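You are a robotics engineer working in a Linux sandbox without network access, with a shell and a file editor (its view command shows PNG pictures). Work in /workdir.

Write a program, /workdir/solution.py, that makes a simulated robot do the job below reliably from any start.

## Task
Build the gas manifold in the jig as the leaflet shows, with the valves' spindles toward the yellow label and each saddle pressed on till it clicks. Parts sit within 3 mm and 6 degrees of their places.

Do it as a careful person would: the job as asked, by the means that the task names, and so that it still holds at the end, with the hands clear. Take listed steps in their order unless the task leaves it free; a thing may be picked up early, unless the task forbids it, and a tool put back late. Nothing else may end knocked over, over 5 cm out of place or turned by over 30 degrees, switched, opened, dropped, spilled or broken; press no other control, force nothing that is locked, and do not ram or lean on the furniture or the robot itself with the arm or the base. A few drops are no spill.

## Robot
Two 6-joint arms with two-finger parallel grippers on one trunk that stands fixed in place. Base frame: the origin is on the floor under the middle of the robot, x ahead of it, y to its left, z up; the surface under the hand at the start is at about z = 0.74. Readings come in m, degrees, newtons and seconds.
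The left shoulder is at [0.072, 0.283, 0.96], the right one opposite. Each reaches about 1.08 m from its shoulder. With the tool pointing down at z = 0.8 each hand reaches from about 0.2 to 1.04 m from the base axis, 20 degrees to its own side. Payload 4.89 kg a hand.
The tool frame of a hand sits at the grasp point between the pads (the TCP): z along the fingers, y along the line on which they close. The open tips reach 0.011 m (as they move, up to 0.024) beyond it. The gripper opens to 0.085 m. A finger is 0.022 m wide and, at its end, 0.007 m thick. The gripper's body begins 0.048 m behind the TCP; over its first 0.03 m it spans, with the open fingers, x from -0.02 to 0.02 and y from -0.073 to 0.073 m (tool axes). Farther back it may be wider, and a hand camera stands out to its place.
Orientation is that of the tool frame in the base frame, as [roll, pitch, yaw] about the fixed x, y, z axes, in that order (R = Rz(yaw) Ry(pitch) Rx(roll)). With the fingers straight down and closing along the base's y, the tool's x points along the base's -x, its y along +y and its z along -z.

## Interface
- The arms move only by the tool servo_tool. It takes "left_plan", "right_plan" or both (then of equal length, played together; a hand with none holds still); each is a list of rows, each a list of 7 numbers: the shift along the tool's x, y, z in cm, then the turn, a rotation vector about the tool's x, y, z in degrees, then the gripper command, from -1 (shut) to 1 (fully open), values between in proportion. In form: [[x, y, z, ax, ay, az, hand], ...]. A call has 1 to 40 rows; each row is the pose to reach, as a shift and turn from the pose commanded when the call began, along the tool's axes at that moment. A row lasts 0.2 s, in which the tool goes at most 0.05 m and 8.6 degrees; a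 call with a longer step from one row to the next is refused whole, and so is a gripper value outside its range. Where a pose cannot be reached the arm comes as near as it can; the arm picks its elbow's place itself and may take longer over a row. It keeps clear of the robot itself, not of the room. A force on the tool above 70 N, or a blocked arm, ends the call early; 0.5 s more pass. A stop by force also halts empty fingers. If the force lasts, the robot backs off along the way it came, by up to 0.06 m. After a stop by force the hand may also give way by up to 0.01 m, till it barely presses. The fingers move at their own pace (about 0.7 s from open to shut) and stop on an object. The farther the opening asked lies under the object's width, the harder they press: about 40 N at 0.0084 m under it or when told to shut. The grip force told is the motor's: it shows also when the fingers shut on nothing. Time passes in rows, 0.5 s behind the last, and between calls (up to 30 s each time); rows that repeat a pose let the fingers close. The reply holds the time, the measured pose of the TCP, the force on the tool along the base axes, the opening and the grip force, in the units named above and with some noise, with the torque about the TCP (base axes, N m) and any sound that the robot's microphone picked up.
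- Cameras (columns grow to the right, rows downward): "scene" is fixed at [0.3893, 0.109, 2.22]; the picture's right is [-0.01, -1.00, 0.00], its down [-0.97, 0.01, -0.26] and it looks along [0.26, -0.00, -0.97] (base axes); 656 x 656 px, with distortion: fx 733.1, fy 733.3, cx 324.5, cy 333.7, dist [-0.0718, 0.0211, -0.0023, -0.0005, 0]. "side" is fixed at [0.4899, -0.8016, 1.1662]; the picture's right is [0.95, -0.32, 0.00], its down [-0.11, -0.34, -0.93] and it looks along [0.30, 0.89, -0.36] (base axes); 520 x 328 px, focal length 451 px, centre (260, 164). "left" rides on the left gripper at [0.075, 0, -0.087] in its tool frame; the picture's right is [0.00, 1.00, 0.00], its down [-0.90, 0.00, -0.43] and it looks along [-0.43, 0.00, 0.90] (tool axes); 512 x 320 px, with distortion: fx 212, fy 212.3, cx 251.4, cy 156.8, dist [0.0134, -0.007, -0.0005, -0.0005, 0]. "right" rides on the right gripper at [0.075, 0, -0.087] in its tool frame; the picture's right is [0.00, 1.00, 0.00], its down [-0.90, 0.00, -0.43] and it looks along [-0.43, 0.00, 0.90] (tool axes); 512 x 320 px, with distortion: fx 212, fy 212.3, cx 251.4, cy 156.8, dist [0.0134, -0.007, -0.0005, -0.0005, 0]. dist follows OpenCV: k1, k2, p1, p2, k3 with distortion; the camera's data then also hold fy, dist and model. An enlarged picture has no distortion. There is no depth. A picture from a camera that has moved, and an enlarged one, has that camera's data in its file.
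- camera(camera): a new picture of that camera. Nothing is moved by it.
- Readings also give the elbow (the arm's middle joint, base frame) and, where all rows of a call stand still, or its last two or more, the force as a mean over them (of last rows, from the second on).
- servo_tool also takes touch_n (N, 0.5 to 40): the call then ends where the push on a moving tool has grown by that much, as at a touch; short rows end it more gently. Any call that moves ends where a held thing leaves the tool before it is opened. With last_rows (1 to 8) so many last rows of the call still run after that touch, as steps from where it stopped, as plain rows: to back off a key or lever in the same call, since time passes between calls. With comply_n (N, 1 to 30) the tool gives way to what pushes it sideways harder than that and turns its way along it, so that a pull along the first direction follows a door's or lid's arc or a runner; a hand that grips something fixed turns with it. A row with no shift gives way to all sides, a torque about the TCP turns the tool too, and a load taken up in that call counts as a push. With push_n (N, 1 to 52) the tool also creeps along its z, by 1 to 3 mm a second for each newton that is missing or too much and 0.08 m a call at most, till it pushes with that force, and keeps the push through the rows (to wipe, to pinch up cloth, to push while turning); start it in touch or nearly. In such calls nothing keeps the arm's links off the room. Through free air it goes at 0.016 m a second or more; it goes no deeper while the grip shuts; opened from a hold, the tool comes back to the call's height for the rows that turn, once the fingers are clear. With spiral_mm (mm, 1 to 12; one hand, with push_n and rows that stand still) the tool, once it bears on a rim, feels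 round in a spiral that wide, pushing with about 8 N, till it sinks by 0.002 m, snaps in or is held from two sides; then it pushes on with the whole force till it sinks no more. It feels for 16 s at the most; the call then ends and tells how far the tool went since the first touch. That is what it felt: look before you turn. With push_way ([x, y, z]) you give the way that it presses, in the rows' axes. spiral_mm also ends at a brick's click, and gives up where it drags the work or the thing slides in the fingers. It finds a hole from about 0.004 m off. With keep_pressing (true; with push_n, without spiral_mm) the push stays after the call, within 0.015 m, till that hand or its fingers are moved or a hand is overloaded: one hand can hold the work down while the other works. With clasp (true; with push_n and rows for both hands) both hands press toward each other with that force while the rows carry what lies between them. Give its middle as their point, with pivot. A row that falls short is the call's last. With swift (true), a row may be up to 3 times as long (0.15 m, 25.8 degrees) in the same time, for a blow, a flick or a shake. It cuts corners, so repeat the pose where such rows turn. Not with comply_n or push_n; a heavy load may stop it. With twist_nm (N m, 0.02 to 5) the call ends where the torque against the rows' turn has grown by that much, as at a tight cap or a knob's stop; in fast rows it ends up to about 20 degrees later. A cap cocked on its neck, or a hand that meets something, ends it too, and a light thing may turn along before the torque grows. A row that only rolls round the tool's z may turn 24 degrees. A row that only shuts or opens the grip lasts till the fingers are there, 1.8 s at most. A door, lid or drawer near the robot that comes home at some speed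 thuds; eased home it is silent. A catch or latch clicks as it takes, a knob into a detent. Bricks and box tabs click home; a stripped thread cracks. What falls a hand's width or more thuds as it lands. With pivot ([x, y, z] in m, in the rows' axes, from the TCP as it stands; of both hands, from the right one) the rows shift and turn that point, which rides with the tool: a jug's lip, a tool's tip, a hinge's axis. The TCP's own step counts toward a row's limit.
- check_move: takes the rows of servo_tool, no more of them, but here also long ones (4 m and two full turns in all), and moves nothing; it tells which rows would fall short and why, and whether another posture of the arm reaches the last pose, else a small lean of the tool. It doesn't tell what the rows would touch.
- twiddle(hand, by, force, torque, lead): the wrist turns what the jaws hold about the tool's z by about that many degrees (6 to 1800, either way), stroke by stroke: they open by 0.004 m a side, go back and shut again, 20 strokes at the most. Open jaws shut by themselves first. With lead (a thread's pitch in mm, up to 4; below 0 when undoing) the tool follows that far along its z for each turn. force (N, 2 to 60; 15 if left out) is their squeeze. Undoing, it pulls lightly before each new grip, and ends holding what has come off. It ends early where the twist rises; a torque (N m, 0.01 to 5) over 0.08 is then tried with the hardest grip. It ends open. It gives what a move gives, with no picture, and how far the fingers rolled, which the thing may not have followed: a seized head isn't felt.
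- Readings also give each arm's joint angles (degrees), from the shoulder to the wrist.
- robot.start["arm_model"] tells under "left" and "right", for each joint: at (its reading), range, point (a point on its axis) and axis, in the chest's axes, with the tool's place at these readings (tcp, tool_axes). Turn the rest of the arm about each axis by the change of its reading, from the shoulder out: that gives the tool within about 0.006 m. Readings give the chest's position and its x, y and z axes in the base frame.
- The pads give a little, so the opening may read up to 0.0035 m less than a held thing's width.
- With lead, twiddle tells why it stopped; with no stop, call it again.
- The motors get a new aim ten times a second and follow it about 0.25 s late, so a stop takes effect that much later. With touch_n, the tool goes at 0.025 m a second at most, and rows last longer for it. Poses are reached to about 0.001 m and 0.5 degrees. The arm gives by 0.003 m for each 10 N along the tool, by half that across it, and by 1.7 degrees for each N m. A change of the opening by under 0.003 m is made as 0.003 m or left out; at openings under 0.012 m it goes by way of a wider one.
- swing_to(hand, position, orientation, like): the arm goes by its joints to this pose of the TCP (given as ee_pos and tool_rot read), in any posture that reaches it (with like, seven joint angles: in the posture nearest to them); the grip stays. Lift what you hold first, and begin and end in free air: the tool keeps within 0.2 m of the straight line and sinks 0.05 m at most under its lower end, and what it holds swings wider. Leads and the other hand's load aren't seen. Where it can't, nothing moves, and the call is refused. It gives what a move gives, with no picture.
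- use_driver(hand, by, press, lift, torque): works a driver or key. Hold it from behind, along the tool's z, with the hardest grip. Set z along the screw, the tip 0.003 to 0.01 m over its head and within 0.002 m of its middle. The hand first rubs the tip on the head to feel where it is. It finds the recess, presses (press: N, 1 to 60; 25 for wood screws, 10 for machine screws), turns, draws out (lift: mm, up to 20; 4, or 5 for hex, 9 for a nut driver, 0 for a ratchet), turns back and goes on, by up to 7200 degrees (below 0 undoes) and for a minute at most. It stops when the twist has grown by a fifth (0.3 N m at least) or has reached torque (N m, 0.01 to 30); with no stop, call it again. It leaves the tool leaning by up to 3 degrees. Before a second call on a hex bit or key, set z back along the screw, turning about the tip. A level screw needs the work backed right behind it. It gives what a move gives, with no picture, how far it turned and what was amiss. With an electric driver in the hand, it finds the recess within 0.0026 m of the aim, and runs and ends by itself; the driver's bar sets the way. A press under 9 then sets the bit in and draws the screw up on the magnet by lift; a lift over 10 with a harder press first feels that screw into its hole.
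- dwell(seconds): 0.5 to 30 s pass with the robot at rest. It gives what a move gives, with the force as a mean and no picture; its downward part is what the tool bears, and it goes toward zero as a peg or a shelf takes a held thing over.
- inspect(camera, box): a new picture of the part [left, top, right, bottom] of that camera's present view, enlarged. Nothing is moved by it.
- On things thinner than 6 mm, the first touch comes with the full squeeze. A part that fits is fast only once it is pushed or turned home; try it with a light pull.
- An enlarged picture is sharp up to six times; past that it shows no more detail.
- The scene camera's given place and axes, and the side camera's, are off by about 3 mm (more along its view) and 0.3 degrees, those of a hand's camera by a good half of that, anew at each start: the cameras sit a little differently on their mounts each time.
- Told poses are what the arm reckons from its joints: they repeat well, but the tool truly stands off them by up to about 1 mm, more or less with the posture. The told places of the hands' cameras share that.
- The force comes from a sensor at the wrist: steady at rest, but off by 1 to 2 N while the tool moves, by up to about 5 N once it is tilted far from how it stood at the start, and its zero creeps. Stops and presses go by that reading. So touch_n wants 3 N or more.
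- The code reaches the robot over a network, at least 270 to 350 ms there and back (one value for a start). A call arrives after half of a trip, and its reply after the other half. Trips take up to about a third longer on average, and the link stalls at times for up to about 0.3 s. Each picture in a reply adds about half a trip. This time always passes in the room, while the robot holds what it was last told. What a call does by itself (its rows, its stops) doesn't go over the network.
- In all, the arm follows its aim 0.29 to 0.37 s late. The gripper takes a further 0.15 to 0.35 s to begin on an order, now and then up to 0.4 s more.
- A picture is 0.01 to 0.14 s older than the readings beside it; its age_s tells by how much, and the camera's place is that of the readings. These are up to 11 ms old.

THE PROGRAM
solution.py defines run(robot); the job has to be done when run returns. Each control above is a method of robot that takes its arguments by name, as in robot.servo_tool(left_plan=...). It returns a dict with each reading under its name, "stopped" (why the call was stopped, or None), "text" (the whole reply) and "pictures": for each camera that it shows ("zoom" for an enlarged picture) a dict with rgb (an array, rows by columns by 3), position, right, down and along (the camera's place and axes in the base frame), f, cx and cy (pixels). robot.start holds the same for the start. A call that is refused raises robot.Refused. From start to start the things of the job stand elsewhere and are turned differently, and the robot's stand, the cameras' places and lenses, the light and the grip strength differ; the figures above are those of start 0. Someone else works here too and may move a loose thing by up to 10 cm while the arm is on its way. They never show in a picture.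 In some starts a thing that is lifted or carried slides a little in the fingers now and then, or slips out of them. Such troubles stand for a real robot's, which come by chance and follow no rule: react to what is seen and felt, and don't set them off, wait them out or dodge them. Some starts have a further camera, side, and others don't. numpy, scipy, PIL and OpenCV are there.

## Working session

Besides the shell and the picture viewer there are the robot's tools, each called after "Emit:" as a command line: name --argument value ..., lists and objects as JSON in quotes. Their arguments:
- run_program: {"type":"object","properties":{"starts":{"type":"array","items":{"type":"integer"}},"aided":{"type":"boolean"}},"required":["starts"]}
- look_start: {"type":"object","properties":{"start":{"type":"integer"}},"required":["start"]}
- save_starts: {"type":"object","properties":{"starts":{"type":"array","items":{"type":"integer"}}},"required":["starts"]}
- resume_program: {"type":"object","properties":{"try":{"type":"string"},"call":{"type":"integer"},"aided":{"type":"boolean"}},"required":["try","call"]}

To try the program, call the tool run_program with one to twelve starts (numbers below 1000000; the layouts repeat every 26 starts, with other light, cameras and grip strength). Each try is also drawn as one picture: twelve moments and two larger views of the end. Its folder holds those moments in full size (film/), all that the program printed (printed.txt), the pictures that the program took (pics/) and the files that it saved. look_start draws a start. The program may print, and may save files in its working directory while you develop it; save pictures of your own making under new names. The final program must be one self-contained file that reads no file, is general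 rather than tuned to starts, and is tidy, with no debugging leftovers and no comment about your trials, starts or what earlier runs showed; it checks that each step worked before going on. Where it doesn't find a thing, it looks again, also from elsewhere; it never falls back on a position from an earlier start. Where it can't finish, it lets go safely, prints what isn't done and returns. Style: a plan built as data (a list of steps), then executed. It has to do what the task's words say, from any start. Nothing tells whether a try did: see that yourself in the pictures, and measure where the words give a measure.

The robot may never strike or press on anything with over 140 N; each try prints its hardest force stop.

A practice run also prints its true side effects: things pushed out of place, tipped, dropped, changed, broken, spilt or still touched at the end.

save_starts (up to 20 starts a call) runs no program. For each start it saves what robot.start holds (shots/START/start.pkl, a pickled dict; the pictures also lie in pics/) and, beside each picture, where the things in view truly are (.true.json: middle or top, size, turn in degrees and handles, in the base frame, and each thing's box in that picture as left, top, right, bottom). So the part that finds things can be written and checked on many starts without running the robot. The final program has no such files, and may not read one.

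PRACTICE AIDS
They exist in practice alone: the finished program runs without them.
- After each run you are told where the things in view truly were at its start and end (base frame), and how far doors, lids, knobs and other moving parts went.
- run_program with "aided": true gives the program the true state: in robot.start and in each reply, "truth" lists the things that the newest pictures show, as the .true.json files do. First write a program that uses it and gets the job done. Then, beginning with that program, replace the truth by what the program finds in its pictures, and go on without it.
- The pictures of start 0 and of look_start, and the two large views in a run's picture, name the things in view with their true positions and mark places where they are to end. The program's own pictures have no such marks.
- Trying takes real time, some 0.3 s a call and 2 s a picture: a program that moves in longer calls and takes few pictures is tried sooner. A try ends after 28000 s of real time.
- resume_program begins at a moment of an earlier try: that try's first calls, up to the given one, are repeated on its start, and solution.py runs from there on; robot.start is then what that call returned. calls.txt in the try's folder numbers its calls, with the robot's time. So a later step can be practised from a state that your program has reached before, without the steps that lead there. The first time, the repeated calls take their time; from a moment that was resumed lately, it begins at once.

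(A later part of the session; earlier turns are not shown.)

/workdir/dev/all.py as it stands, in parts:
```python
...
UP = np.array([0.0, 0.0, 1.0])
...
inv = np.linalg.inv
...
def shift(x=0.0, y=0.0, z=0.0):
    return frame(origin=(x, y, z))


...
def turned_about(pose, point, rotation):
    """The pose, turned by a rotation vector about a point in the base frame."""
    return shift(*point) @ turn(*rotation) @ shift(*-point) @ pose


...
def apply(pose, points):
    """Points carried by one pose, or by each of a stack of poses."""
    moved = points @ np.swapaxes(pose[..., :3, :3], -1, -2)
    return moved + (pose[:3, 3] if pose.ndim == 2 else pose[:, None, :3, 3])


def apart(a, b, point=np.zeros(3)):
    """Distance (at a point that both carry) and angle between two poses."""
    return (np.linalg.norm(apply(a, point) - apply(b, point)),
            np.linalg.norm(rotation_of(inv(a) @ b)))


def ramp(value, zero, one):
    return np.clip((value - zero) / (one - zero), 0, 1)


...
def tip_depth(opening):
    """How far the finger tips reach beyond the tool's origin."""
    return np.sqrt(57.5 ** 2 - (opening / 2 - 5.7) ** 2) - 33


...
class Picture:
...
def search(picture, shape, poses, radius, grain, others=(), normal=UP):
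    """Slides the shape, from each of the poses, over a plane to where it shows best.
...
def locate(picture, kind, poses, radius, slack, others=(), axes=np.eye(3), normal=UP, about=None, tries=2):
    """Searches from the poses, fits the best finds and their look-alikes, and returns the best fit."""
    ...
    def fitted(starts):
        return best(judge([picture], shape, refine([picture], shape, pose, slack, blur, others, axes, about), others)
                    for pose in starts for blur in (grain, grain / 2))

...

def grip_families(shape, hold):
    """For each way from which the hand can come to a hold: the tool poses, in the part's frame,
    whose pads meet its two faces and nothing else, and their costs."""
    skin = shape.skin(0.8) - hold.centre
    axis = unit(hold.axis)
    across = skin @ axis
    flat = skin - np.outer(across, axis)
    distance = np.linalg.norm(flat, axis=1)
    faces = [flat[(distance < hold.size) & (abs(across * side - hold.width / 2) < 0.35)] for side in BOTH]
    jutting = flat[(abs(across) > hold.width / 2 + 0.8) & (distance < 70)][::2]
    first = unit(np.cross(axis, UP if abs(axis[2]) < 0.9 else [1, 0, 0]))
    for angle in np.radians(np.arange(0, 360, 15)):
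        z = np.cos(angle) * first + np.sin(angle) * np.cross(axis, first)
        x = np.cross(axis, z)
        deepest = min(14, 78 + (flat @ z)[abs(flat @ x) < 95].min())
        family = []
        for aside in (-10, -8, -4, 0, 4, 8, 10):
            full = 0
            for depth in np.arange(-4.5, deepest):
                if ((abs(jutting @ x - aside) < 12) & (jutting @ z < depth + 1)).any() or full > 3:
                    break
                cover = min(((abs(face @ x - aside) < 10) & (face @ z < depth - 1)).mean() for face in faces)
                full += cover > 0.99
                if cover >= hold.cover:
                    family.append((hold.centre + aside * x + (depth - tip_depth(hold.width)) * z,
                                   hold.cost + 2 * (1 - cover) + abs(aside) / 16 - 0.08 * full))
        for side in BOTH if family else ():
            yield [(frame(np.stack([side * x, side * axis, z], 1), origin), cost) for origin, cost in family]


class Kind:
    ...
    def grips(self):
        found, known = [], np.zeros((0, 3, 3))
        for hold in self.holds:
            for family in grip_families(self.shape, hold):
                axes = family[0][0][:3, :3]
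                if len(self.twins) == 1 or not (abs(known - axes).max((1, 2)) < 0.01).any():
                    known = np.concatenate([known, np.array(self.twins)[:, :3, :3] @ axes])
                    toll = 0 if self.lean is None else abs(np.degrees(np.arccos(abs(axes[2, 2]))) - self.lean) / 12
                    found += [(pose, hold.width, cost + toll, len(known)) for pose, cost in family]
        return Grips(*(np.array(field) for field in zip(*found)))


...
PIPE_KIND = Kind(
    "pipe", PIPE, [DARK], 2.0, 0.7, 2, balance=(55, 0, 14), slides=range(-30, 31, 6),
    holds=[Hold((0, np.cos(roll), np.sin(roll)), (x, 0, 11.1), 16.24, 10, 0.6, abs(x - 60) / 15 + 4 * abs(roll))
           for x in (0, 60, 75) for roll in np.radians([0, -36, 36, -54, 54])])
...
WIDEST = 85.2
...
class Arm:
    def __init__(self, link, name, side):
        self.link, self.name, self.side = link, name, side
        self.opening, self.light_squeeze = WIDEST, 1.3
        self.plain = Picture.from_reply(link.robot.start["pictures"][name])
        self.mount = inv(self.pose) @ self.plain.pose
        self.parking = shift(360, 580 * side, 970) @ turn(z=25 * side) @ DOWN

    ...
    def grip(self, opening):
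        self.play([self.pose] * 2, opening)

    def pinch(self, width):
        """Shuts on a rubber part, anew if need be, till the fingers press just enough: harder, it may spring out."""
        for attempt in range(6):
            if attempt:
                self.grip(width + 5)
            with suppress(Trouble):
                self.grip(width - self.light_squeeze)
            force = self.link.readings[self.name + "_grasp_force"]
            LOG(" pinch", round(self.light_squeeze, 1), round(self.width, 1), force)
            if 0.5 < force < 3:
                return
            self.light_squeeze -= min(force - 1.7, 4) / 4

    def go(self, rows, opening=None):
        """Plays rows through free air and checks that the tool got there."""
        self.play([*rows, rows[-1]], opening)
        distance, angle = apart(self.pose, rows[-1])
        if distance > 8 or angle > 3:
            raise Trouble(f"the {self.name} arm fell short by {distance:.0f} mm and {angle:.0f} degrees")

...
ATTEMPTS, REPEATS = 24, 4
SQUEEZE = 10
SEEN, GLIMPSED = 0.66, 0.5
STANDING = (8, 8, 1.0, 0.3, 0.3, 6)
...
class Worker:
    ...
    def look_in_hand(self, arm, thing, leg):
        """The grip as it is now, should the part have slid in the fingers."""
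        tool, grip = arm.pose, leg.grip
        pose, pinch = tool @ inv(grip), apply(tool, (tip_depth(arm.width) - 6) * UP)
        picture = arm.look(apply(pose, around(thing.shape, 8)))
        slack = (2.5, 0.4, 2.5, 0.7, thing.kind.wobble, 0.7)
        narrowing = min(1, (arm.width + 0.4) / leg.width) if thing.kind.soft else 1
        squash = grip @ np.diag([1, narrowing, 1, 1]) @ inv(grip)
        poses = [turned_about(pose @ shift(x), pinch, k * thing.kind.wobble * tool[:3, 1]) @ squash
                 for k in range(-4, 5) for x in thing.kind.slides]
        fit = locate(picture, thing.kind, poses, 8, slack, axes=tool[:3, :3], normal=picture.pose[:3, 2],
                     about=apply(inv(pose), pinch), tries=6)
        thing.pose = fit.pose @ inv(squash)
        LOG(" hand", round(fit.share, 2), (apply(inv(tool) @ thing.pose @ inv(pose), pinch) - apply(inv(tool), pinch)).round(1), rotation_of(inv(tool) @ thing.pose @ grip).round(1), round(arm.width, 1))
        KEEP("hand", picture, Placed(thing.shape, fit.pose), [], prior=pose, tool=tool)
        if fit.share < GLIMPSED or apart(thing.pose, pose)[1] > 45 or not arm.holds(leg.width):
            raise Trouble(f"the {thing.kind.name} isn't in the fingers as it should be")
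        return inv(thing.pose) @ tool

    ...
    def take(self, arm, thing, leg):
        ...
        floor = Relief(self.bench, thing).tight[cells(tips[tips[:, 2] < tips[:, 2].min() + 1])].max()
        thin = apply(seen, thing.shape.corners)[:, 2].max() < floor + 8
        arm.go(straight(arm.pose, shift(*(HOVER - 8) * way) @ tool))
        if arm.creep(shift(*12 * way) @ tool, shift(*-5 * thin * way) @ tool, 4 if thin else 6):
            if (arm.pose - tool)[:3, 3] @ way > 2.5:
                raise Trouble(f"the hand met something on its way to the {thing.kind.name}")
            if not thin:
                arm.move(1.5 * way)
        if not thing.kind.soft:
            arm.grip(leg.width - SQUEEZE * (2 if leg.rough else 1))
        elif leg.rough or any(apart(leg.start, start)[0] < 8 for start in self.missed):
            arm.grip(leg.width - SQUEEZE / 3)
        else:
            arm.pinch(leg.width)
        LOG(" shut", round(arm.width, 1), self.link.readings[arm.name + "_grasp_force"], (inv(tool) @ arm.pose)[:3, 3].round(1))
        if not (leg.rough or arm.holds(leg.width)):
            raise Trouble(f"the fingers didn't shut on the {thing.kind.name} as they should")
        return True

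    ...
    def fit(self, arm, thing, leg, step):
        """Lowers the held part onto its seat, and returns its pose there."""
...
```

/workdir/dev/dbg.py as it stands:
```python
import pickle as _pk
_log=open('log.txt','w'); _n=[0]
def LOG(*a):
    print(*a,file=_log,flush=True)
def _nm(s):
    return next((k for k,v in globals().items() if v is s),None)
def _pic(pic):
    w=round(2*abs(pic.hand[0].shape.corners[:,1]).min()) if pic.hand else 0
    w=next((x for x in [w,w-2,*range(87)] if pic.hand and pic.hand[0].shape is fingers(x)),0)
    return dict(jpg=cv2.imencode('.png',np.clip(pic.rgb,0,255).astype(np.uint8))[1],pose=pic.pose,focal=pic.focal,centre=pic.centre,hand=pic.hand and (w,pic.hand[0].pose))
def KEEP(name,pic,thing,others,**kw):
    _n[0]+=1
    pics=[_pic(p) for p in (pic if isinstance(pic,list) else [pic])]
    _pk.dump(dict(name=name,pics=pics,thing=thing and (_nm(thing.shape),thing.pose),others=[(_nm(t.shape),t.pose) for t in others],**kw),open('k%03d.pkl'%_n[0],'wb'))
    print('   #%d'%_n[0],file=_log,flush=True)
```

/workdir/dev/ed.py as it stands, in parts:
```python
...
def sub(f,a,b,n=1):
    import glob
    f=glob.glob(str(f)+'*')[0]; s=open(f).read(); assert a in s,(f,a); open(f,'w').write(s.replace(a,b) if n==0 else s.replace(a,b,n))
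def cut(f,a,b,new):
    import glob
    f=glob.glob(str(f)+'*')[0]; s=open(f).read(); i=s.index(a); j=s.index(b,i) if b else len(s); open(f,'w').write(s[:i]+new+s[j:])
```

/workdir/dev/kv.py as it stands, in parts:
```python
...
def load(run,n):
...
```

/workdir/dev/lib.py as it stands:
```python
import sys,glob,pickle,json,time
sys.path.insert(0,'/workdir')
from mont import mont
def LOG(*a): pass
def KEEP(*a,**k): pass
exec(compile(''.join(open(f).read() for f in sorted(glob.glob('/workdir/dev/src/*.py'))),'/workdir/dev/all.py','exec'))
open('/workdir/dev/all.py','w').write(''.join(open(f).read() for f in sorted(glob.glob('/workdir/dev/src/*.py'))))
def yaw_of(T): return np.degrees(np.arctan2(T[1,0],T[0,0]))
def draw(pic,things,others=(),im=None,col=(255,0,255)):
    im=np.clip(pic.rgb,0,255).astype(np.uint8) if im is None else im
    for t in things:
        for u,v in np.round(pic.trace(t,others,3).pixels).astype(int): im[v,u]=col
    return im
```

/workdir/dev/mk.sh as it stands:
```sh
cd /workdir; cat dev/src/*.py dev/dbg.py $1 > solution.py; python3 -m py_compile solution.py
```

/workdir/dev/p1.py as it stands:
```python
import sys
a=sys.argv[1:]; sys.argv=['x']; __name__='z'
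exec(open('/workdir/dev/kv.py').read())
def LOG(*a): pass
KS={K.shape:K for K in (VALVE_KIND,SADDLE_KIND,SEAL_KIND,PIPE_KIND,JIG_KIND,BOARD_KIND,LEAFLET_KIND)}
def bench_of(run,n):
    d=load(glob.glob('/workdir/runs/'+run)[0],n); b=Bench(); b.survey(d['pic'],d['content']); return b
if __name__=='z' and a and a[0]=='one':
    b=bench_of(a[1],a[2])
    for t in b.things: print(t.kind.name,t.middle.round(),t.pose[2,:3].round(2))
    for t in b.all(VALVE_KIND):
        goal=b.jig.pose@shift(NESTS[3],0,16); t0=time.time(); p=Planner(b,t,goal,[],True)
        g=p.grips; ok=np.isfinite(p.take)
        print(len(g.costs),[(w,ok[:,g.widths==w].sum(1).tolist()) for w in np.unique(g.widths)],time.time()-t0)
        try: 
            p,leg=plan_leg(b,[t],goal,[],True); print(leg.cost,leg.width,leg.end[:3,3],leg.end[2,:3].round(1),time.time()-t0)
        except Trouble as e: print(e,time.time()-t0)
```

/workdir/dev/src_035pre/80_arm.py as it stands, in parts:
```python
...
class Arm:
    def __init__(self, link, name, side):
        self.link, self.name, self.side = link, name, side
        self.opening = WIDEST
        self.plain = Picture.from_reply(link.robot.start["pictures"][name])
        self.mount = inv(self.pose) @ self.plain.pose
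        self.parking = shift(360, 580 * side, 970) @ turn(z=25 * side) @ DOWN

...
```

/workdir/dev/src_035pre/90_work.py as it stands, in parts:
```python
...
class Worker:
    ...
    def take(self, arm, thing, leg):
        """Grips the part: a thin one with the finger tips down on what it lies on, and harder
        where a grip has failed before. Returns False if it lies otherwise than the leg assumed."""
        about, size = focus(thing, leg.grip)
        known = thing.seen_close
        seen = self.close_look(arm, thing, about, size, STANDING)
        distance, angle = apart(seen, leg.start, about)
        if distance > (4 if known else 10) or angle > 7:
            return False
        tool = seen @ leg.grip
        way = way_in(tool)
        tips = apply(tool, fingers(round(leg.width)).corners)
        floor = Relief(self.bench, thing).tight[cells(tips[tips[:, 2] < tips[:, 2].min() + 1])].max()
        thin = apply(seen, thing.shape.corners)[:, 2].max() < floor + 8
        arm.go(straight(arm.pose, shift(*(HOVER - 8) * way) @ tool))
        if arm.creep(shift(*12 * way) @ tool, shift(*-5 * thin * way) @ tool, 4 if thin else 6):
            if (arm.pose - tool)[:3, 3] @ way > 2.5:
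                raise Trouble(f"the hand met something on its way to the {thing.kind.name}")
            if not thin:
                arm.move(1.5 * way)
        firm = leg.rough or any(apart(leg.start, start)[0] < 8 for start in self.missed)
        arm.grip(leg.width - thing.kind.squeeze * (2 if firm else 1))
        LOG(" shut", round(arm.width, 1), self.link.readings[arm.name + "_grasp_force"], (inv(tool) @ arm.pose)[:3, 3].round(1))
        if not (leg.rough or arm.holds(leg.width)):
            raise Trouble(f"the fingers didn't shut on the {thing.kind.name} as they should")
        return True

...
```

```bash
cd /workdir; cat dev/src/30_vision.py
```

```text
# ---------------------------------------------------------------- vision

EDGE_WAYS = 8
Placed = namedtuple("Placed", "shape pose")
Match = namedtuple("Match", "score pose")
Fit = namedtuple("Fit", "evidence share pose")
Trace = namedtuple("Trace", "points pixels normals")


def colour_maps(rgb):
    """How much each pixel belongs to each of the colours."""
    r, g, b = np.moveaxis(rgb, 2, 0)
    total = r + g + b + 30
    warm, yellow = (r - g) / total, (g - b) / total
    blue = ramp(yellow, -0.05, -0.12)
    red = ramp(warm, 0.10, 0.20)
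    green = ramp(warm, -0.05, -0.11) * (1 - blue)
    rest = (1 - blue) * (1 - red) * (1 - green)
    gold = rest * ramp(yellow, 0.03, 0.09)
    dark = rest * ramp(total, 330, 230)
    return np.stack([green, gold, red, blue, dark, (rest - dark) * ramp(yellow, 0.26, 0.12)])


def edge_maps(rgb):
    """How much of an edge lies near each pixel, for each direction of its normal."""
    smooth = cv2.GaussianBlur(rgb, (0, 0), 0.7)
    dx, dy = (cv2.Sobel(smooth, cv2.CV_32F, *order) / 8 for order in ((1, 0), (0, 1)))
    xx, yy, xy = (dx * dx).sum(2), (dy * dy).sum(2), (dx * dy).sum(2)
    weight = (xx + yy) / (xx + yy + 60) / (xx + yy + 1e-3) ** 3
    maps = []
    for angle in np.arange(EDGE_WAYS) * np.pi / EDGE_WAYS:
        c, s = float(np.cos(angle)), float(np.sin(angle))
        edge = weight * (c * c * xx + 2 * c * s * xy + s * s * yy) ** 3
        maps.append(cv2.GaussianBlur(edge, (0, 0), 0.7) - 0.5 * cv2.GaussianBlur(edge, (0, 0), 5))
    return np.stack(maps) / 0.7


class Picture:
    """An undistorted picture with its camera's pose, and the parts of the hand that are in it."""

    def __init__(self, rgb, pose, focal, centre):
        self.rgb, self.pose, self.focal = np.asarray(rgb, np.float32), pose, focal
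        self.centre, self.eye = np.asarray(centre, float), pose[:3, 3]
        self.size = np.array(self.rgb.shape[1::-1])
        self.reductions, self.layers, self.hand = {}, None, []

    @classmethod
    def from_reply(cls, data, pose=None):
        if pose is None:
            axes = Rotation.from_matrix(np.array([data["right"], data["down"], data["along"]]).T)
            pose = frame(axes.as_matrix(), np.array(data["position"]) * 1000)
        return cls(data["rgb"], pose, data["f"], (data["cx"], data["cy"]))

    def project(self, points):
        local = (points - self.eye) @ self.pose[:3, :3]
        return local[..., :2] / np.maximum(local[..., 2:], 1) * self.focal + self.centre

    def rays(self, pixels):
        flat = (pixels - self.centre) / self.focal
        return np.insert(flat, 2, 1, axis=-1) @ self.pose[:3, :3].T

    def on_plane(self, pixels, point, normal=UP):
        rays = self.rays(pixels)
        return self.eye + rays * ((point - self.eye) @ normal / (rays @ normal))[..., None]

    def grain(self, point):
        """The size of a pixel at a point."""
        return max((point - self.eye) @ self.pose[:3, 2], 1) / self.focal

    def holds(self, pixels, margin=3):
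        return ((pixels >= margin) & (pixels < self.size - margin)).all(-1)

    def reduced(self, point, grain):
        """This picture, shrunk till a pixel covers about that grain at the point."""
        level = max(0, round(3 * np.log2(grain / self.grain(point))))
        if level not in self.reductions:
            scale = 2 ** (-level / 3)
            rgb = cv2.resize(self.rgb, None, fx=scale, fy=scale, interpolation=cv2.INTER_AREA)
            small = Picture(rgb, self.pose, self.focal * scale, (self.centre + 0.5) * scale - 0.5)
            small.layers = np.concatenate([colour_maps(rgb), edge_maps(rgb)])
            self.reductions[level] = small
        return self.reductions[level]

    def cast(self, things, rays):
        """Reach and colour of the first of the things that each ray meets."""
        reach, colour = np.full(len(rays), np.inf), np.full(len(rays), NO_COLOUR)
        for thing in things:
            hit, tint = thing.shape.cast(apply(inv(thing.pose), self.eye), rays @ thing.pose[:3, :3])
            reach, colour = np.minimum(reach, hit), np.where(hit < reach, tint, colour)
        return reach, colour

    def trace(self, thing, others, spacing):
        """The points of a thing's edges that show in this picture, some pixels apart."""
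        step = spacing * self.grain(apply(thing.pose, thing.shape.middle))
        points, ways = thing.shape.outline(apply(inv(thing.pose), self.eye), step)
        points, ways = apply(thing.pose, points), ways @ thing.pose[:3, :3].T
        pixels = self.project(points)
        keep = np.flatnonzero(self.holds(pixels))
        rays = points[keep] - self.eye
        keep = keep[self.cast([thing, *others], rays)[0] > 1 - 0.4 / np.linalg.norm(rays, axis=1)]
        along = unit(self.project(points[keep] + 0.1 * ways[keep]) - pixels[keep])
        return Trace(points[keep], pixels[keep], along[:, ::-1] * [1, -1])

    def silhouette(self, things, margin=0, colour=None):
        """Where the things, or their parts of one colour, are in the picture."""
        mask = np.zeros(self.size[::-1], np.uint8)
        for shape, pose in ((thing.shape, thing.pose) for thing in things):
            quads = shape.quads if colour is None else shape.quads[shape.colours == colour]
            for quad in self.project(apply(pose, quads)):
                cv2.fillConvexPoly(mask, np.round(quad).astype(np.int32), 1)
        return cv2.dilate(mask, disc(margin)) > 0

    def template(self, thing, others):
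        """Layers, pixels and weights whose weighted sum tells how well the thing shows:
        half of it from edges, half from the change of colour across them."""
        _, pixels, normals = self.trace(thing, others, 2.5)
        if len(pixels) < 12:
            return []
        ways = np.round(np.arctan2(normals[:, 1], normals[:, 0]) / np.pi * EDGE_WAYS).astype(int)
        sides = np.stack([pixels + 1.2 * normals, pixels - 1.2 * normals])
        colours = self.cast([thing, *others], self.rays(sides.reshape(-1, 2)))[1].reshape(2, -1)
        terms = [(6 + ways % EDGE_WAYS, pixels, np.full(len(ways), 0.5 / len(ways)))]
        borders = {colour: (colours == colour) & (colours[::-1] != colour) for colour in set(thing.shape.colours)}
        total = sum(np.sqrt(border.sum()) for border in borders.values())
        for colour, border in borders.items():
            count = border.sum()
            if count:
                weight = np.full(count, 0.5 / np.sqrt(count) / total)
                terms += [(np.full(count, colour), sides[border], weight),
                          (np.full(count, colour), sides[::-1][border], -weight)]
        layers, places, weights = (np.concatenate(field) for field in zip(*terms))
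        return list(zip(layers.tolist(), np.round(places).astype(int).tolist(), weights.tolist()))


def search(picture, shape, poses, radius, grain, others=(), normal=UP):
    """Slides the shape, from each of the poses, over a plane to where it shows best.
    Returns the matches, the best first."""
    middle = apply(poses[0], shape.middle)
    view = picture.reduced(middle, grain)
    reach = int(np.ceil(radius / view.grain(middle)))
    width, height = view.size
    matches = []
    for pose in poses:
        scores = np.zeros((2 * reach + 1,) * 2, np.float32)
        for layer, (u, v), weight in view.template(Placed(shape, pose), others):
            left, top = max(u - reach, 0), max(v - reach, 0)
            right, bottom = min(u + reach + 1, width), min(v + reach + 1, height)
            scores[top - v + reach:bottom - v + reach, left - u + reach:right - u + reach] += (
                weight * view.layers[layer, top:bottom, left:right])
        row, column = np.unravel_index(scores.argmax(), scores.shape)
        middle = apply(pose, shape.middle)
        found = view.on_plane(view.project(middle) + [column - reach, row - reach], middle, normal)
        matches.append(Match(float(scores[row, column]), shift(*found - middle) @ pose))
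    return sorted(matches, key=score_of, reverse=True)


def edges_near(rgb, pixels, normals, reach):
    """Offsets along the normals, and strengths, of the edges near the pixels."""
    steps = np.arange(-reach - 3, reach + 4)
    line = pixels[:, None] + normals[:, None] * steps[:, None]
    beside = normals[:, None, ::-1] * [1.5, -1.5]
    profile = sum(cv2.remap(rgb, (line + k * beside).astype(np.float32), None, cv2.INTER_LINEAR,
                            borderMode=cv2.BORDER_REPLICATE) for k in (-1, 0, 1)) / 3
    slope = np.linalg.norm(gaussian_filter1d(profile, 1.0, axis=1, order=1), axis=2)[:, 2:-2]
    before, here, after = slope[:, :-2], slope[:, 1:-1], slope[:, 2:]
    peak = (here > before) & (here >= after) & (here > 2.5)
    fraction = 0.5 * (before - after) / np.where(peak, before - 2 * here + after, 1)
    return steps[3:-3] + fraction * peak, peak * here / (here + 10)


def refine(pictures, shape, pose, slack, grain, others=(), axes=np.eye(3), about=None, swell=0.35):
    """Fits the shape's edges to those of the pictures. The slack tells how far the pose may
    be off: three shifts and three turns, along the axes, about a point of the shape.
    A seventh unknown lets the thing look a little larger or smaller than it is."""
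    about = shape.middle if about is None else about
    stiffness = np.diag(10 / np.array([*slack, swell]) ** 2)
    moved = np.zeros(7)
    for blur in (1.5, 1.0, 0.6, 0.3, 0.2):
        pivot, middle = apply(pose, about), apply(pose, shape.middle)
        jacobians, observations = [], []
        for picture in pictures:
            points, pixels, normals = picture.trace(Placed(shape, pose), [*others, *picture.hand], 3)
            if len(points) < 12:
                continue
            motions = [*axes.T, *(np.cross(np.radians(axis), points - pivot) for axis in axes.T),
                       (points - middle) / shape.radius]
            jacobians.append(np.stack([((picture.project(points + 0.01 * motion) - pixels) * normals).sum(1) * 100
                                       for motion in motions], 1))
            spread = max(0.9, blur * grain / picture.grain(pivot))
            observations.append((*edges_near(picture.rgb, pixels, normals, int(3 * spread) + 2), spread))
        step = np.zeros(7)
        for _ in range(10):
            hessian, gradient = stiffness.copy(), -stiffness @ moved
            for jacobian, (offsets, strengths, spread) in zip(jacobians, observations):
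                votes = strengths * np.exp(-0.5 * ((offsets - (jacobian @ step)[:, None]) / spread) ** 2)
                support = votes.sum(1) + 0.15
                hessian += jacobian.T @ (jacobian * (1 - 0.15 / support)[:, None])
                gradient += jacobian.T @ ((votes * offsets).sum(1) / support)
            step = np.linalg.solve(hessian, gradient)
        moved[:6] += step[:6]
        pose = shift(*axes @ step[:3]) @ turned_about(pose, pivot, axes @ step[3:6])
    return pose


def judge(pictures, shape, pose, others=()):
    """How far the pictures bear out a pose. The share is that of its outline which has an edge
    within about a pixel; the evidence weighs the length that has against the length that hasn't."""
    evidence, votes = 0, [np.zeros(6)]
    for picture in pictures:
        points, pixels, normals = picture.trace(Placed(shape, pose), [*others, *picture.hand], 3)
        if len(points):
            offsets, strengths = edges_near(picture.rgb, pixels, normals, 4)
            votes.append((strengths * np.exp(-0.5 * (offsets / 0.9) ** 2)).max(1))
            evidence += np.log((votes[-1] + 0.05) / 0.15).sum() * 3 * picture.grain(points[0])
    return Fit(evidence, (np.concatenate(votes) > 0.1).mean(), pose)


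def score_of(match):
    return match.score


def best(fits):
    return max(fits, key=lambda fit: fit.evidence)


def locate(picture, kind, poses, radius, slack, others=(), axes=np.eye(3), normal=UP, about=None, tries=2):
    """Searches from the poses, fits the best finds and their look-alikes, and returns the best fit."""
    shape, grain, hiding = kind.shape, kind.grain, [*others, *picture.hand]

    def fitted(starts):
        return best(judge([picture], shape, refine([picture], shape, pose, slack, blur, others, axes, about), others)
                    for pose in starts for blur in (grain, grain / 2))

    def merit(fit):
        expected = any(apart(fit.pose, pose)[1] < 45 for pose in poses)
        return fit.evidence * search(picture, shape, [fit.pose], grain, grain, hiding)[0].score * (1 + 0.2 * expected)

    found = fitted(search(picture, shape, [pose], min(radius, 4 * grain), grain, hiding, normal)[0].pose
                   for _, pose in search(picture, shape, poses, radius, grain, hiding, normal)[:tries])
    if found.evidence < 0 or not kind.rivals:
        return found
    return max([found, *(fitted([found.pose @ rival]) for rival in kind.rivals)], key=merit)


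def stray_point(pictures, kind, point, others):
    """The place near a point where pictures from several sides show a kind's colours,
    though the known things don't have them there; None if there is none."""
    grid = point + np.stack(np.meshgrid(*[np.arange(-60, 61, 4)] * 2, np.arange(-40, 50, 4)), -1).reshape(-1, 3)
    grid = grid[grid[:, 2] > BENCH_Z]
    alike = [RED] if RED in kind.colours else [GOLD, PALE]
    densities = []
    for picture in pictures:
        view = picture.reduced(point, 1.2)
        rays = view.rays(np.indices(view.size).reshape(2, -1).T)
        known = np.isin(view.cast([*others, *picture.hand], rays)[1], alike).reshape(view.size).T
        odd = view.layers[kind.colours].max(0) * (cv2.dilate(np.uint8(known), disc(1)) == 0)
        density = cv2.GaussianBlur(odd, (0, 0), 5 / view.grain(point), borderType=cv2.BORDER_CONSTANT)
        densities.append(map_coordinates(density, view.project(grid).T[::-1], order=1))
    agreed = np.sum(densities, 0) - np.max(densities, 0)
    LOG(" stray", agreed.max().round(2), grid[agreed.argmax()].round())
    return np.average(grid, 0, ramp(agreed / agreed.max(), 0.8, 1) * (
        np.linalg.norm(grid - grid[agreed.argmax()], axis=1) < 20)) if agreed.max() > 0.15 else None


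def recognise(pictures, kind, point, others):
    """Finds a thing that may lie in any way at a point, from pictures from several sides."""
    shape, grain, fits = kind.shape, kind.grain, [Fit(0, 0, None)]
    poses = [shift(*point) @ turn(z=yaw) @ tumble
             for tumble in kind.tumbles() for yaw in np.arange(0, 360, kind.yaw_step)]
    taken = [apply(other.pose, shape.middle) for other in others if other.shape is shape]
    for picture in pictures:
        if best(fits).share > 0.75:
            break
        for _, pose in search(picture, shape, poses, 0.4 * shape.radius + 6, grain, normal=picture.pose[:3, 2])[:20]:
            ray = unit(apply(pose, shape.middle) - picture.eye)
            pose = max((shift(*depth * ray) @ pose for depth in range(-24, 25, 3)), key=lambda pose: sum(
                search(other, shape, [pose], 2, 1.5 * grain)[0].score for other in pictures if other is not picture))
            for blur in (2 * grain, grain):
                pose = refine(pictures, shape, pose, (5, 5, 5, 15, 15, 15), blur, others, swell=0.05)
            middle = apply(pose, shape.middle)
            if (all(np.linalg.norm(middle - other) > 4 for other in taken)
                    and np.linalg.norm(middle - point) < 0.5 * shape.radius + 12
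                    and apply(pose, shape.corners)[:, 2].min() > BENCH_Z - 3):
                fits.append(judge(pictures, shape, pose, others))
    return best(fits)
```

```bash
cd /workdir; cat dev/kv.py; python3 dev/kv.py 037_start130 a 2 700 39 41
```

```text
# usage: kv.py run out cols width n1 n2 ...   (viewer for k###.pkl)
exec(open('/workdir/dev/lib.py').read())
def load(run,n):
    d=pickle.load(open(f'{run}/k{int(n):03d}.pkl','rb'))
    if 'pics' not in d:
        ints=[(a,b) for a,b in d['others'] if isinstance(a,int)]
        d['pics']=[dict(d,hand=ints and ints[0])]; d['others']=[(a,b) for a,b in d['others'] if isinstance(a,str)]
    d['P']=[]
    for p in d['pics']:
        pic=Picture(cv2.imdecode(p['jpg'],1),p['pose'],p['focal'],p['centre'])
        if p['hand']: pic.hand=[Placed(s(p['hand'][0]),p['hand'][1]) for s in (fingers,hand_body)]
        d['P'].append(pic)
    d['pic']=d['P'][0]
    d['O']=[Placed(globals()[a],b) for a,b in d['others']]
    if d['thing']: d['T']=Placed(globals()[d['thing'][0]],d['thing'][1])
    return d
def render(d,n='',pic=None):
    pic=pic or d['pic']
    im=np.clip(pic.rgb,0,255).astype(np.uint8).copy()
    if d['thing']:
        if 'prior' in d: draw(pic,[Placed(d['T'].shape,d['prior'])],d['O']+pic.hand,im,(0,255,255))
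        draw(pic,[d['T']],d['O']+pic.hand,im)
    elif d['name']!='examine': draw(pic,d['O'],[],im)
    cv2.putText(im,f"{n} {d['name']}",(5,20),0,0.7,(255,255,0),2)
    return im
if __name__=='__main__':
    run=glob.glob('/workdir/runs/'+sys.argv[1]+'*')[0]
    ds=[(load(run,n),n) for n in sys.argv[5:]]
    mont([render(d,n,p) for d,n in ds for p in d['P']],'/workdir/v/'+sys.argv[2]+'.png',int(sys.argv[3]),int(sys.argv[4]) or None)
```

View /workdir/v/a.png

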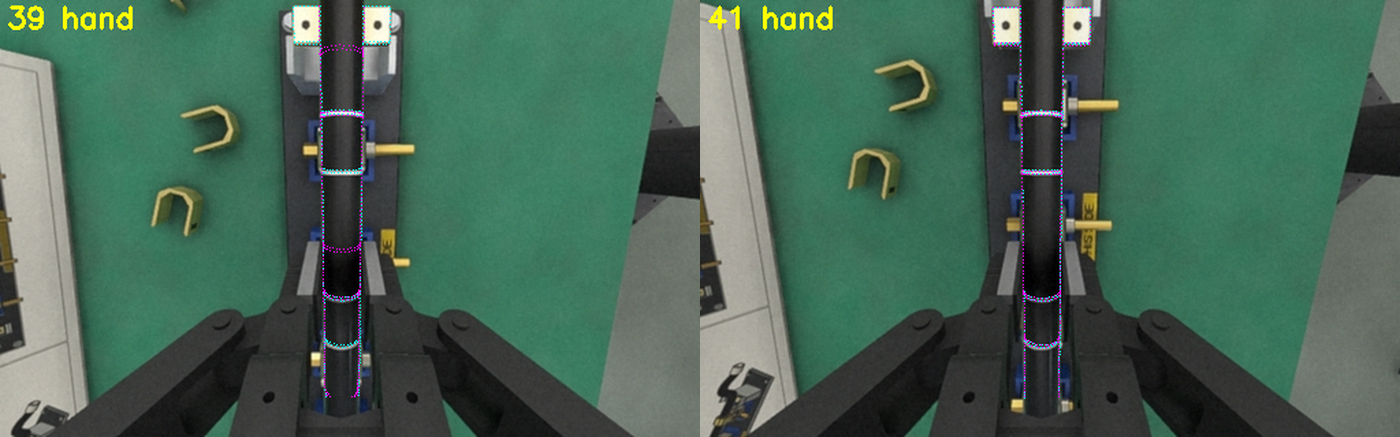

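```bash
cd /workdir; cat > /tmp/e.py <<'EOF'
exec(open('/workdir/dev/ed.py').read())
sub(30,'''    """Searches from the poses, fits the best finds and their look-alikes, and returns the best fit."""''',
'''    """Searches from the poses, of which the first is the likeliest, fits the best finds and their
    look-alikes, and returns the best fit."""''')
sub(30,'''    found = fitted(search(picture, shape, [pose], min(radius, 4 * grain), grain, hiding, normal)[0].pose
                   for _, pose in search(picture, shape, poses, radius, grain, hiding, normal)[:tries])
''','''    finds = search(picture, shape, poses, radius, grain, hiding, normal)[:tries]
    if len(kind.slides) > 1:
        finds += search(picture, shape, poses[:1], radius, grain, hiding, normal)
    found = fitted(search(picture, shape, [pose], min(radius, 4 * grain), grain, hiding, normal)[0].pose
                   for _, pose in finds)
''')
sub(40,"slides=range(-30, 31, 6),","slides=sorted(range(-30, 31, 6), key=abs),")
sub(90,"for k in range(-4, 5) for x in thing.kind.slides]","for k in sorted(range(-4, 5), key=abs) for x in thing.kind.slides]")
# plain grip again
cut(80,"    def pinch(self, width):","    def go(self, rows","")
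sub(80,"        self.opening, self.light_squeeze = WIDEST, 1.3\n","        self.opening = WIDEST\n")
cut(90,"        if not thing.kind.soft:\n            arm.grip(","        LOG(\" shut\"",'''        firm = leg.rough or any(apart(leg.start, start)[0] < 8 for start in self.missed)
        arm.grip(leg.width - (SOFT_SQUEEZE if thing.kind.soft else SQUEEZE) * (2 if firm else 1))
''')
sub(90,"SQUEEZE = 10\n","SQUEEZE, SOFT_SQUEEZE = 10, 1.7\n")
sub(40,"def grip_families(shape, hold):","def grip_families(shape, hold, soft):")
sub(40,'''whose pads meet its two faces and nothing else, and their costs."""''','''whose pads meet its two faces and nothing else, and their costs. A soft part escapes a shallow grip."""''')
sub(40,'''                    family.append((hold.centre + aside * x + (depth - tip_depth(hold.width)) * z,
                                   hold.cost + 2 * (1 - cover) + abs(aside) / 16 - 0.08 * full))''',
'''                    shallow = 2 * (1 - cover) + 6 * soft * ramp(cover, 0.6, 0.15)
                    family.append((hold.centre + aside * x + (depth - tip_depth(hold.width)) * z,
                                   hold.cost + shallow + abs(aside) / 16 - 0.08 * full))''')
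sub(40,"grip_families(self.shape, hold):","grip_families(self.shape, hold, self.soft):")
EOF
cat dev/ed.py; python3 /tmp/e.py; sh dev/mk.sh; grep -n "locate(" dev/src/*.py; cat > dev/d7.py <<'EOF'
# in-hand refits of the pipe
import sys; sys.argv=['x']
exec(open('/workdir/dev/p1.py').read())
import re
for r in sorted(glob.glob('/workdir/runs/03[057]*/log.txt')):
    run=r.rsplit('/',1)[0]
    for leg in open(r).read().split('LEG t')[1:]:
        if leg.split()[1]!='pipe': continue
        for sh,n in re.findall(r' hand ([\d.]+) .*\n +#(\d+)',leg):
            d=load(run,n); pose,tool=d['prior'],d['tool']; K=PIPE_KIND; pinch=apply(tool,(tip_depth(16.8)-6)*UP)
            poses=[turned_about(pose@shift(x),pinch,k*K.wobble*tool[:3,1]) for k in sorted(range(-4,5),key=abs) for x in K.slides]
            t=time.time(); f=locate(d['pic'],K,poses,8,(2.5,.4,2.5,.7,K.wobble,.7),axes=tool[:3,:3],normal=d['pic'].pose[:3,2],about=apply(inv(pose),pinch),tries=6)
            p=apply(inv(pose),pinch)
            print(run[-12:],n,'old',sh,((apply(d['T'].pose,p)-pinch)@tool[:3,:3]).round(1),'new %.2f'%f.share,round(f.evidence),((apply(f.pose,p)-pinch)@tool[:3,:3]).round(1),'%.0fs'%(time.time()-t),flush=True)
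EOF
python3 dev/d7.py
```

```text
import os
os.chdir('/workdir/dev/src')
def sub(f,a,b,n=1):
    import glob
    f=glob.glob(str(f)+'*')[0]; s=open(f).read(); assert a in s,(f,a); open(f,'w').write(s.replace(a,b) if n==0 else s.replace(a,b,n))
def cut(f,a,b,new):
    import glob
    f=glob.glob(str(f)+'*')[0]; s=open(f).read(); i=s.index(a); j=s.index(b,i) if b else len(s); open(f,'w').write(s[:i]+new+s[j:])
dev/src/30_vision.py:226:def locate(picture, kind, poses, radius, slack, others=(), axes=np.eye(3), normal=UP, about=None, tries=2):
dev/src/50_bench.py:123:            fit = locate(view, JIG_KIND, [self.jig.pose], 20, LYING, self.near(self.jig.middle, 0, self.jig))
dev/src/50_bench.py:133:            fit = locate(view, LEAFLET_KIND, [leaflet.pose], 30, LYING)
dev/src/50_bench.py:164:                pose = locate(view, thing.kind, [thing.pose], 2, (1, 1, 0.1, 0.1, 0.1, 0.5), near, tries=1).pose
dev/src/50_bench.py:192:        _, share, pose = locate(view, kind, poses, radius, LYING, tries=3)
dev/src/50_bench.py:211:        fit = locate(view, PIPE_KIND, poses, 60, (10, 10, 2, 20, 2, 5), axes=seated[:3, :3], tries=5)
dev/src/90_work.py:217:            fits.append(fit := locate(pictures[-1], thing.kind, poses, radius, slack, near, about=about, tries=3))
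dev/src/90_work.py:240:        fit = locate(picture, thing.kind, poses, 8, slack, axes=tool[:3, :3], normal=picture.pose[:3, 2],
030_start107 38 old 0.96 [ 1.4 -0.4  2.3] new 0.96 725 [ 1.4 -0.4  2.3] 1s
030_start116 48 old 0.97 [-0.4 -0.1  0.7] new 0.97 819 [-0.4 -0.1  0.7] 1s
030_start138 42 old 0.93 [-0.3 -0.3  2.8] new 0.93 673 [-0.3 -0.3  2.8] 1s
030_start138 49 old 0.95 [-0.9 -0.1  0. ] new 0.94 625 [-0.9 -0.1 -0.1] 1s
030_start138 56 old 0.96 [-0.6 -0.2 -0.9] new 0.96 603 [-0.6 -0.2 -0.9] 1s
/030_start60 39 old 0.97 [ 0.1 -0.3  0.6] new 0.97 788 [ 0.1 -0.3  0.6] 1s
/030_start62 39 old 0.95 [-0.5 -0.1  0.4] new 0.96 1158 [-0.5 -0.1  0.4] 1s
/030_start88 47 old 0.95 [ 0.5 -0.1  2.1] new 0.95 707 [ 0.5 -0.1  2.1] 1s
/030_start88 54 old 0.96 [-0.4  0.  -1. ] new 0.96 652 [-0.4  0.  -1. ] 1s
035_start104 36 old 0.97 [-0.6 -0.1 -0.2] new 0.97 1159 [-0.6 -0.1 -0.2] 1s
035_start105 41 old 0.85 [20.4 -0.1  5.8] new 0.96 1130 [-0.8 -0.   0.1] 1s
035_start105 43 old 0.95 [-0.5 -0.1 -0.3] new 0.95 1100 [-0.5 -0.1 -0.3] 1s
035_start108 36 old 0.9 [-1.1  0.1  0.8] new 0.92 652 [-1.9  0.1 -0.2] 1s
035_start109 44 old 0.83 [19.4  0.   6.1] new 0.95 964 [-1.8 -0.1 -0. ] 1s
035_start109 46 old 0.95 [-1.9  0.   0.1] new 0.95 970 [-1.8  0.  -0.2] 1s
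035_start110 36 old 0.95 [-0.2 -0.3  0.2] new 0.94 1059 [-0.1 -0.3  0.1] 1s
/035_start61 36 old 0.94 [-0.6 -0.2  1. ] new 0.95 1003 [-0.6 -0.2  1. ] 1s
/035_start63 50 old 0.97 [ 0.1 -0.4  0.9] new 0.98 826 [ 0.2 -0.5  0.7] 1s
/035_start80 40 old 0.86 [21.1 -0.   6.7] new 0.95 1080 [-0.1 -0.1  0.5] 1s
/035_start80 42 old 0.97 [-3.2 -0.1 -1.1] new 0.97 1102 [-3.2 -0.1 -1.1] 1s
/035_start87 36 old 0.93 [-0.9 -0.2  1.1] new 0.93 937 [-0.9 -0.2  1.1] 1s
/035_start89 38 old 0.97 [ 0.6 -0.1  0.4] new 0.97 839 [ 0.6 -0.1  0.4] 1s
/035_start90 42 old 0.96 [ 0.1 -0.4  1.7] new 0.96 931 [ 0.1 -0.4  1.6] 1s
037_start111 42 old 0.93 [-0.7 -1.3  0.2] new 0.93 889 [-0.6 -1.3  0. ] 1s
037_start112 39 old 0.93 [ 0.2 -0.2  1.5] new 0.93 1049 [ 0.2 -0.2  1.5] 1s
037_start113 43 old 0.96 [ 0.  -0.1  0.1] new 0.94 1064 [ 0.1 -0.2  0. ] 1s
037_start114 39 old 0.95 [ 0.2 -0.1  0.9] new 0.95 977 [ 0.2 -0.1  0.9] 1s
037_start115 40 old 0.97 [-0.6 -0.   1.9] new 0.98 837 [-0.5  0.   1.6] 1s
037_start130 39 old 0.82 [20.7 -0.2  5.7] new 0.95 1044 [-0.5 -0.1 -0.1] 1s
037_start130 41 old 0.96 [-0.4 -0.1  0.5] new 0.96 1061 [-0.5 -0.1  0.7] 1s
037_start131 45 old 0.95 [0.  0.3 0.1] new 0.95 1081 [-0.   0.3  0.2] 1s
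037_start132 68 old 0.84 [20.9  0.1  7.6] new 0.95 1057 [-0.2 -0.1  0.8] 1s
037_start132 70 old 0.95 [-0.3 -0.1  0.5] new 0.95 1058 [-0.3 -0.1  0.5] 1s
```

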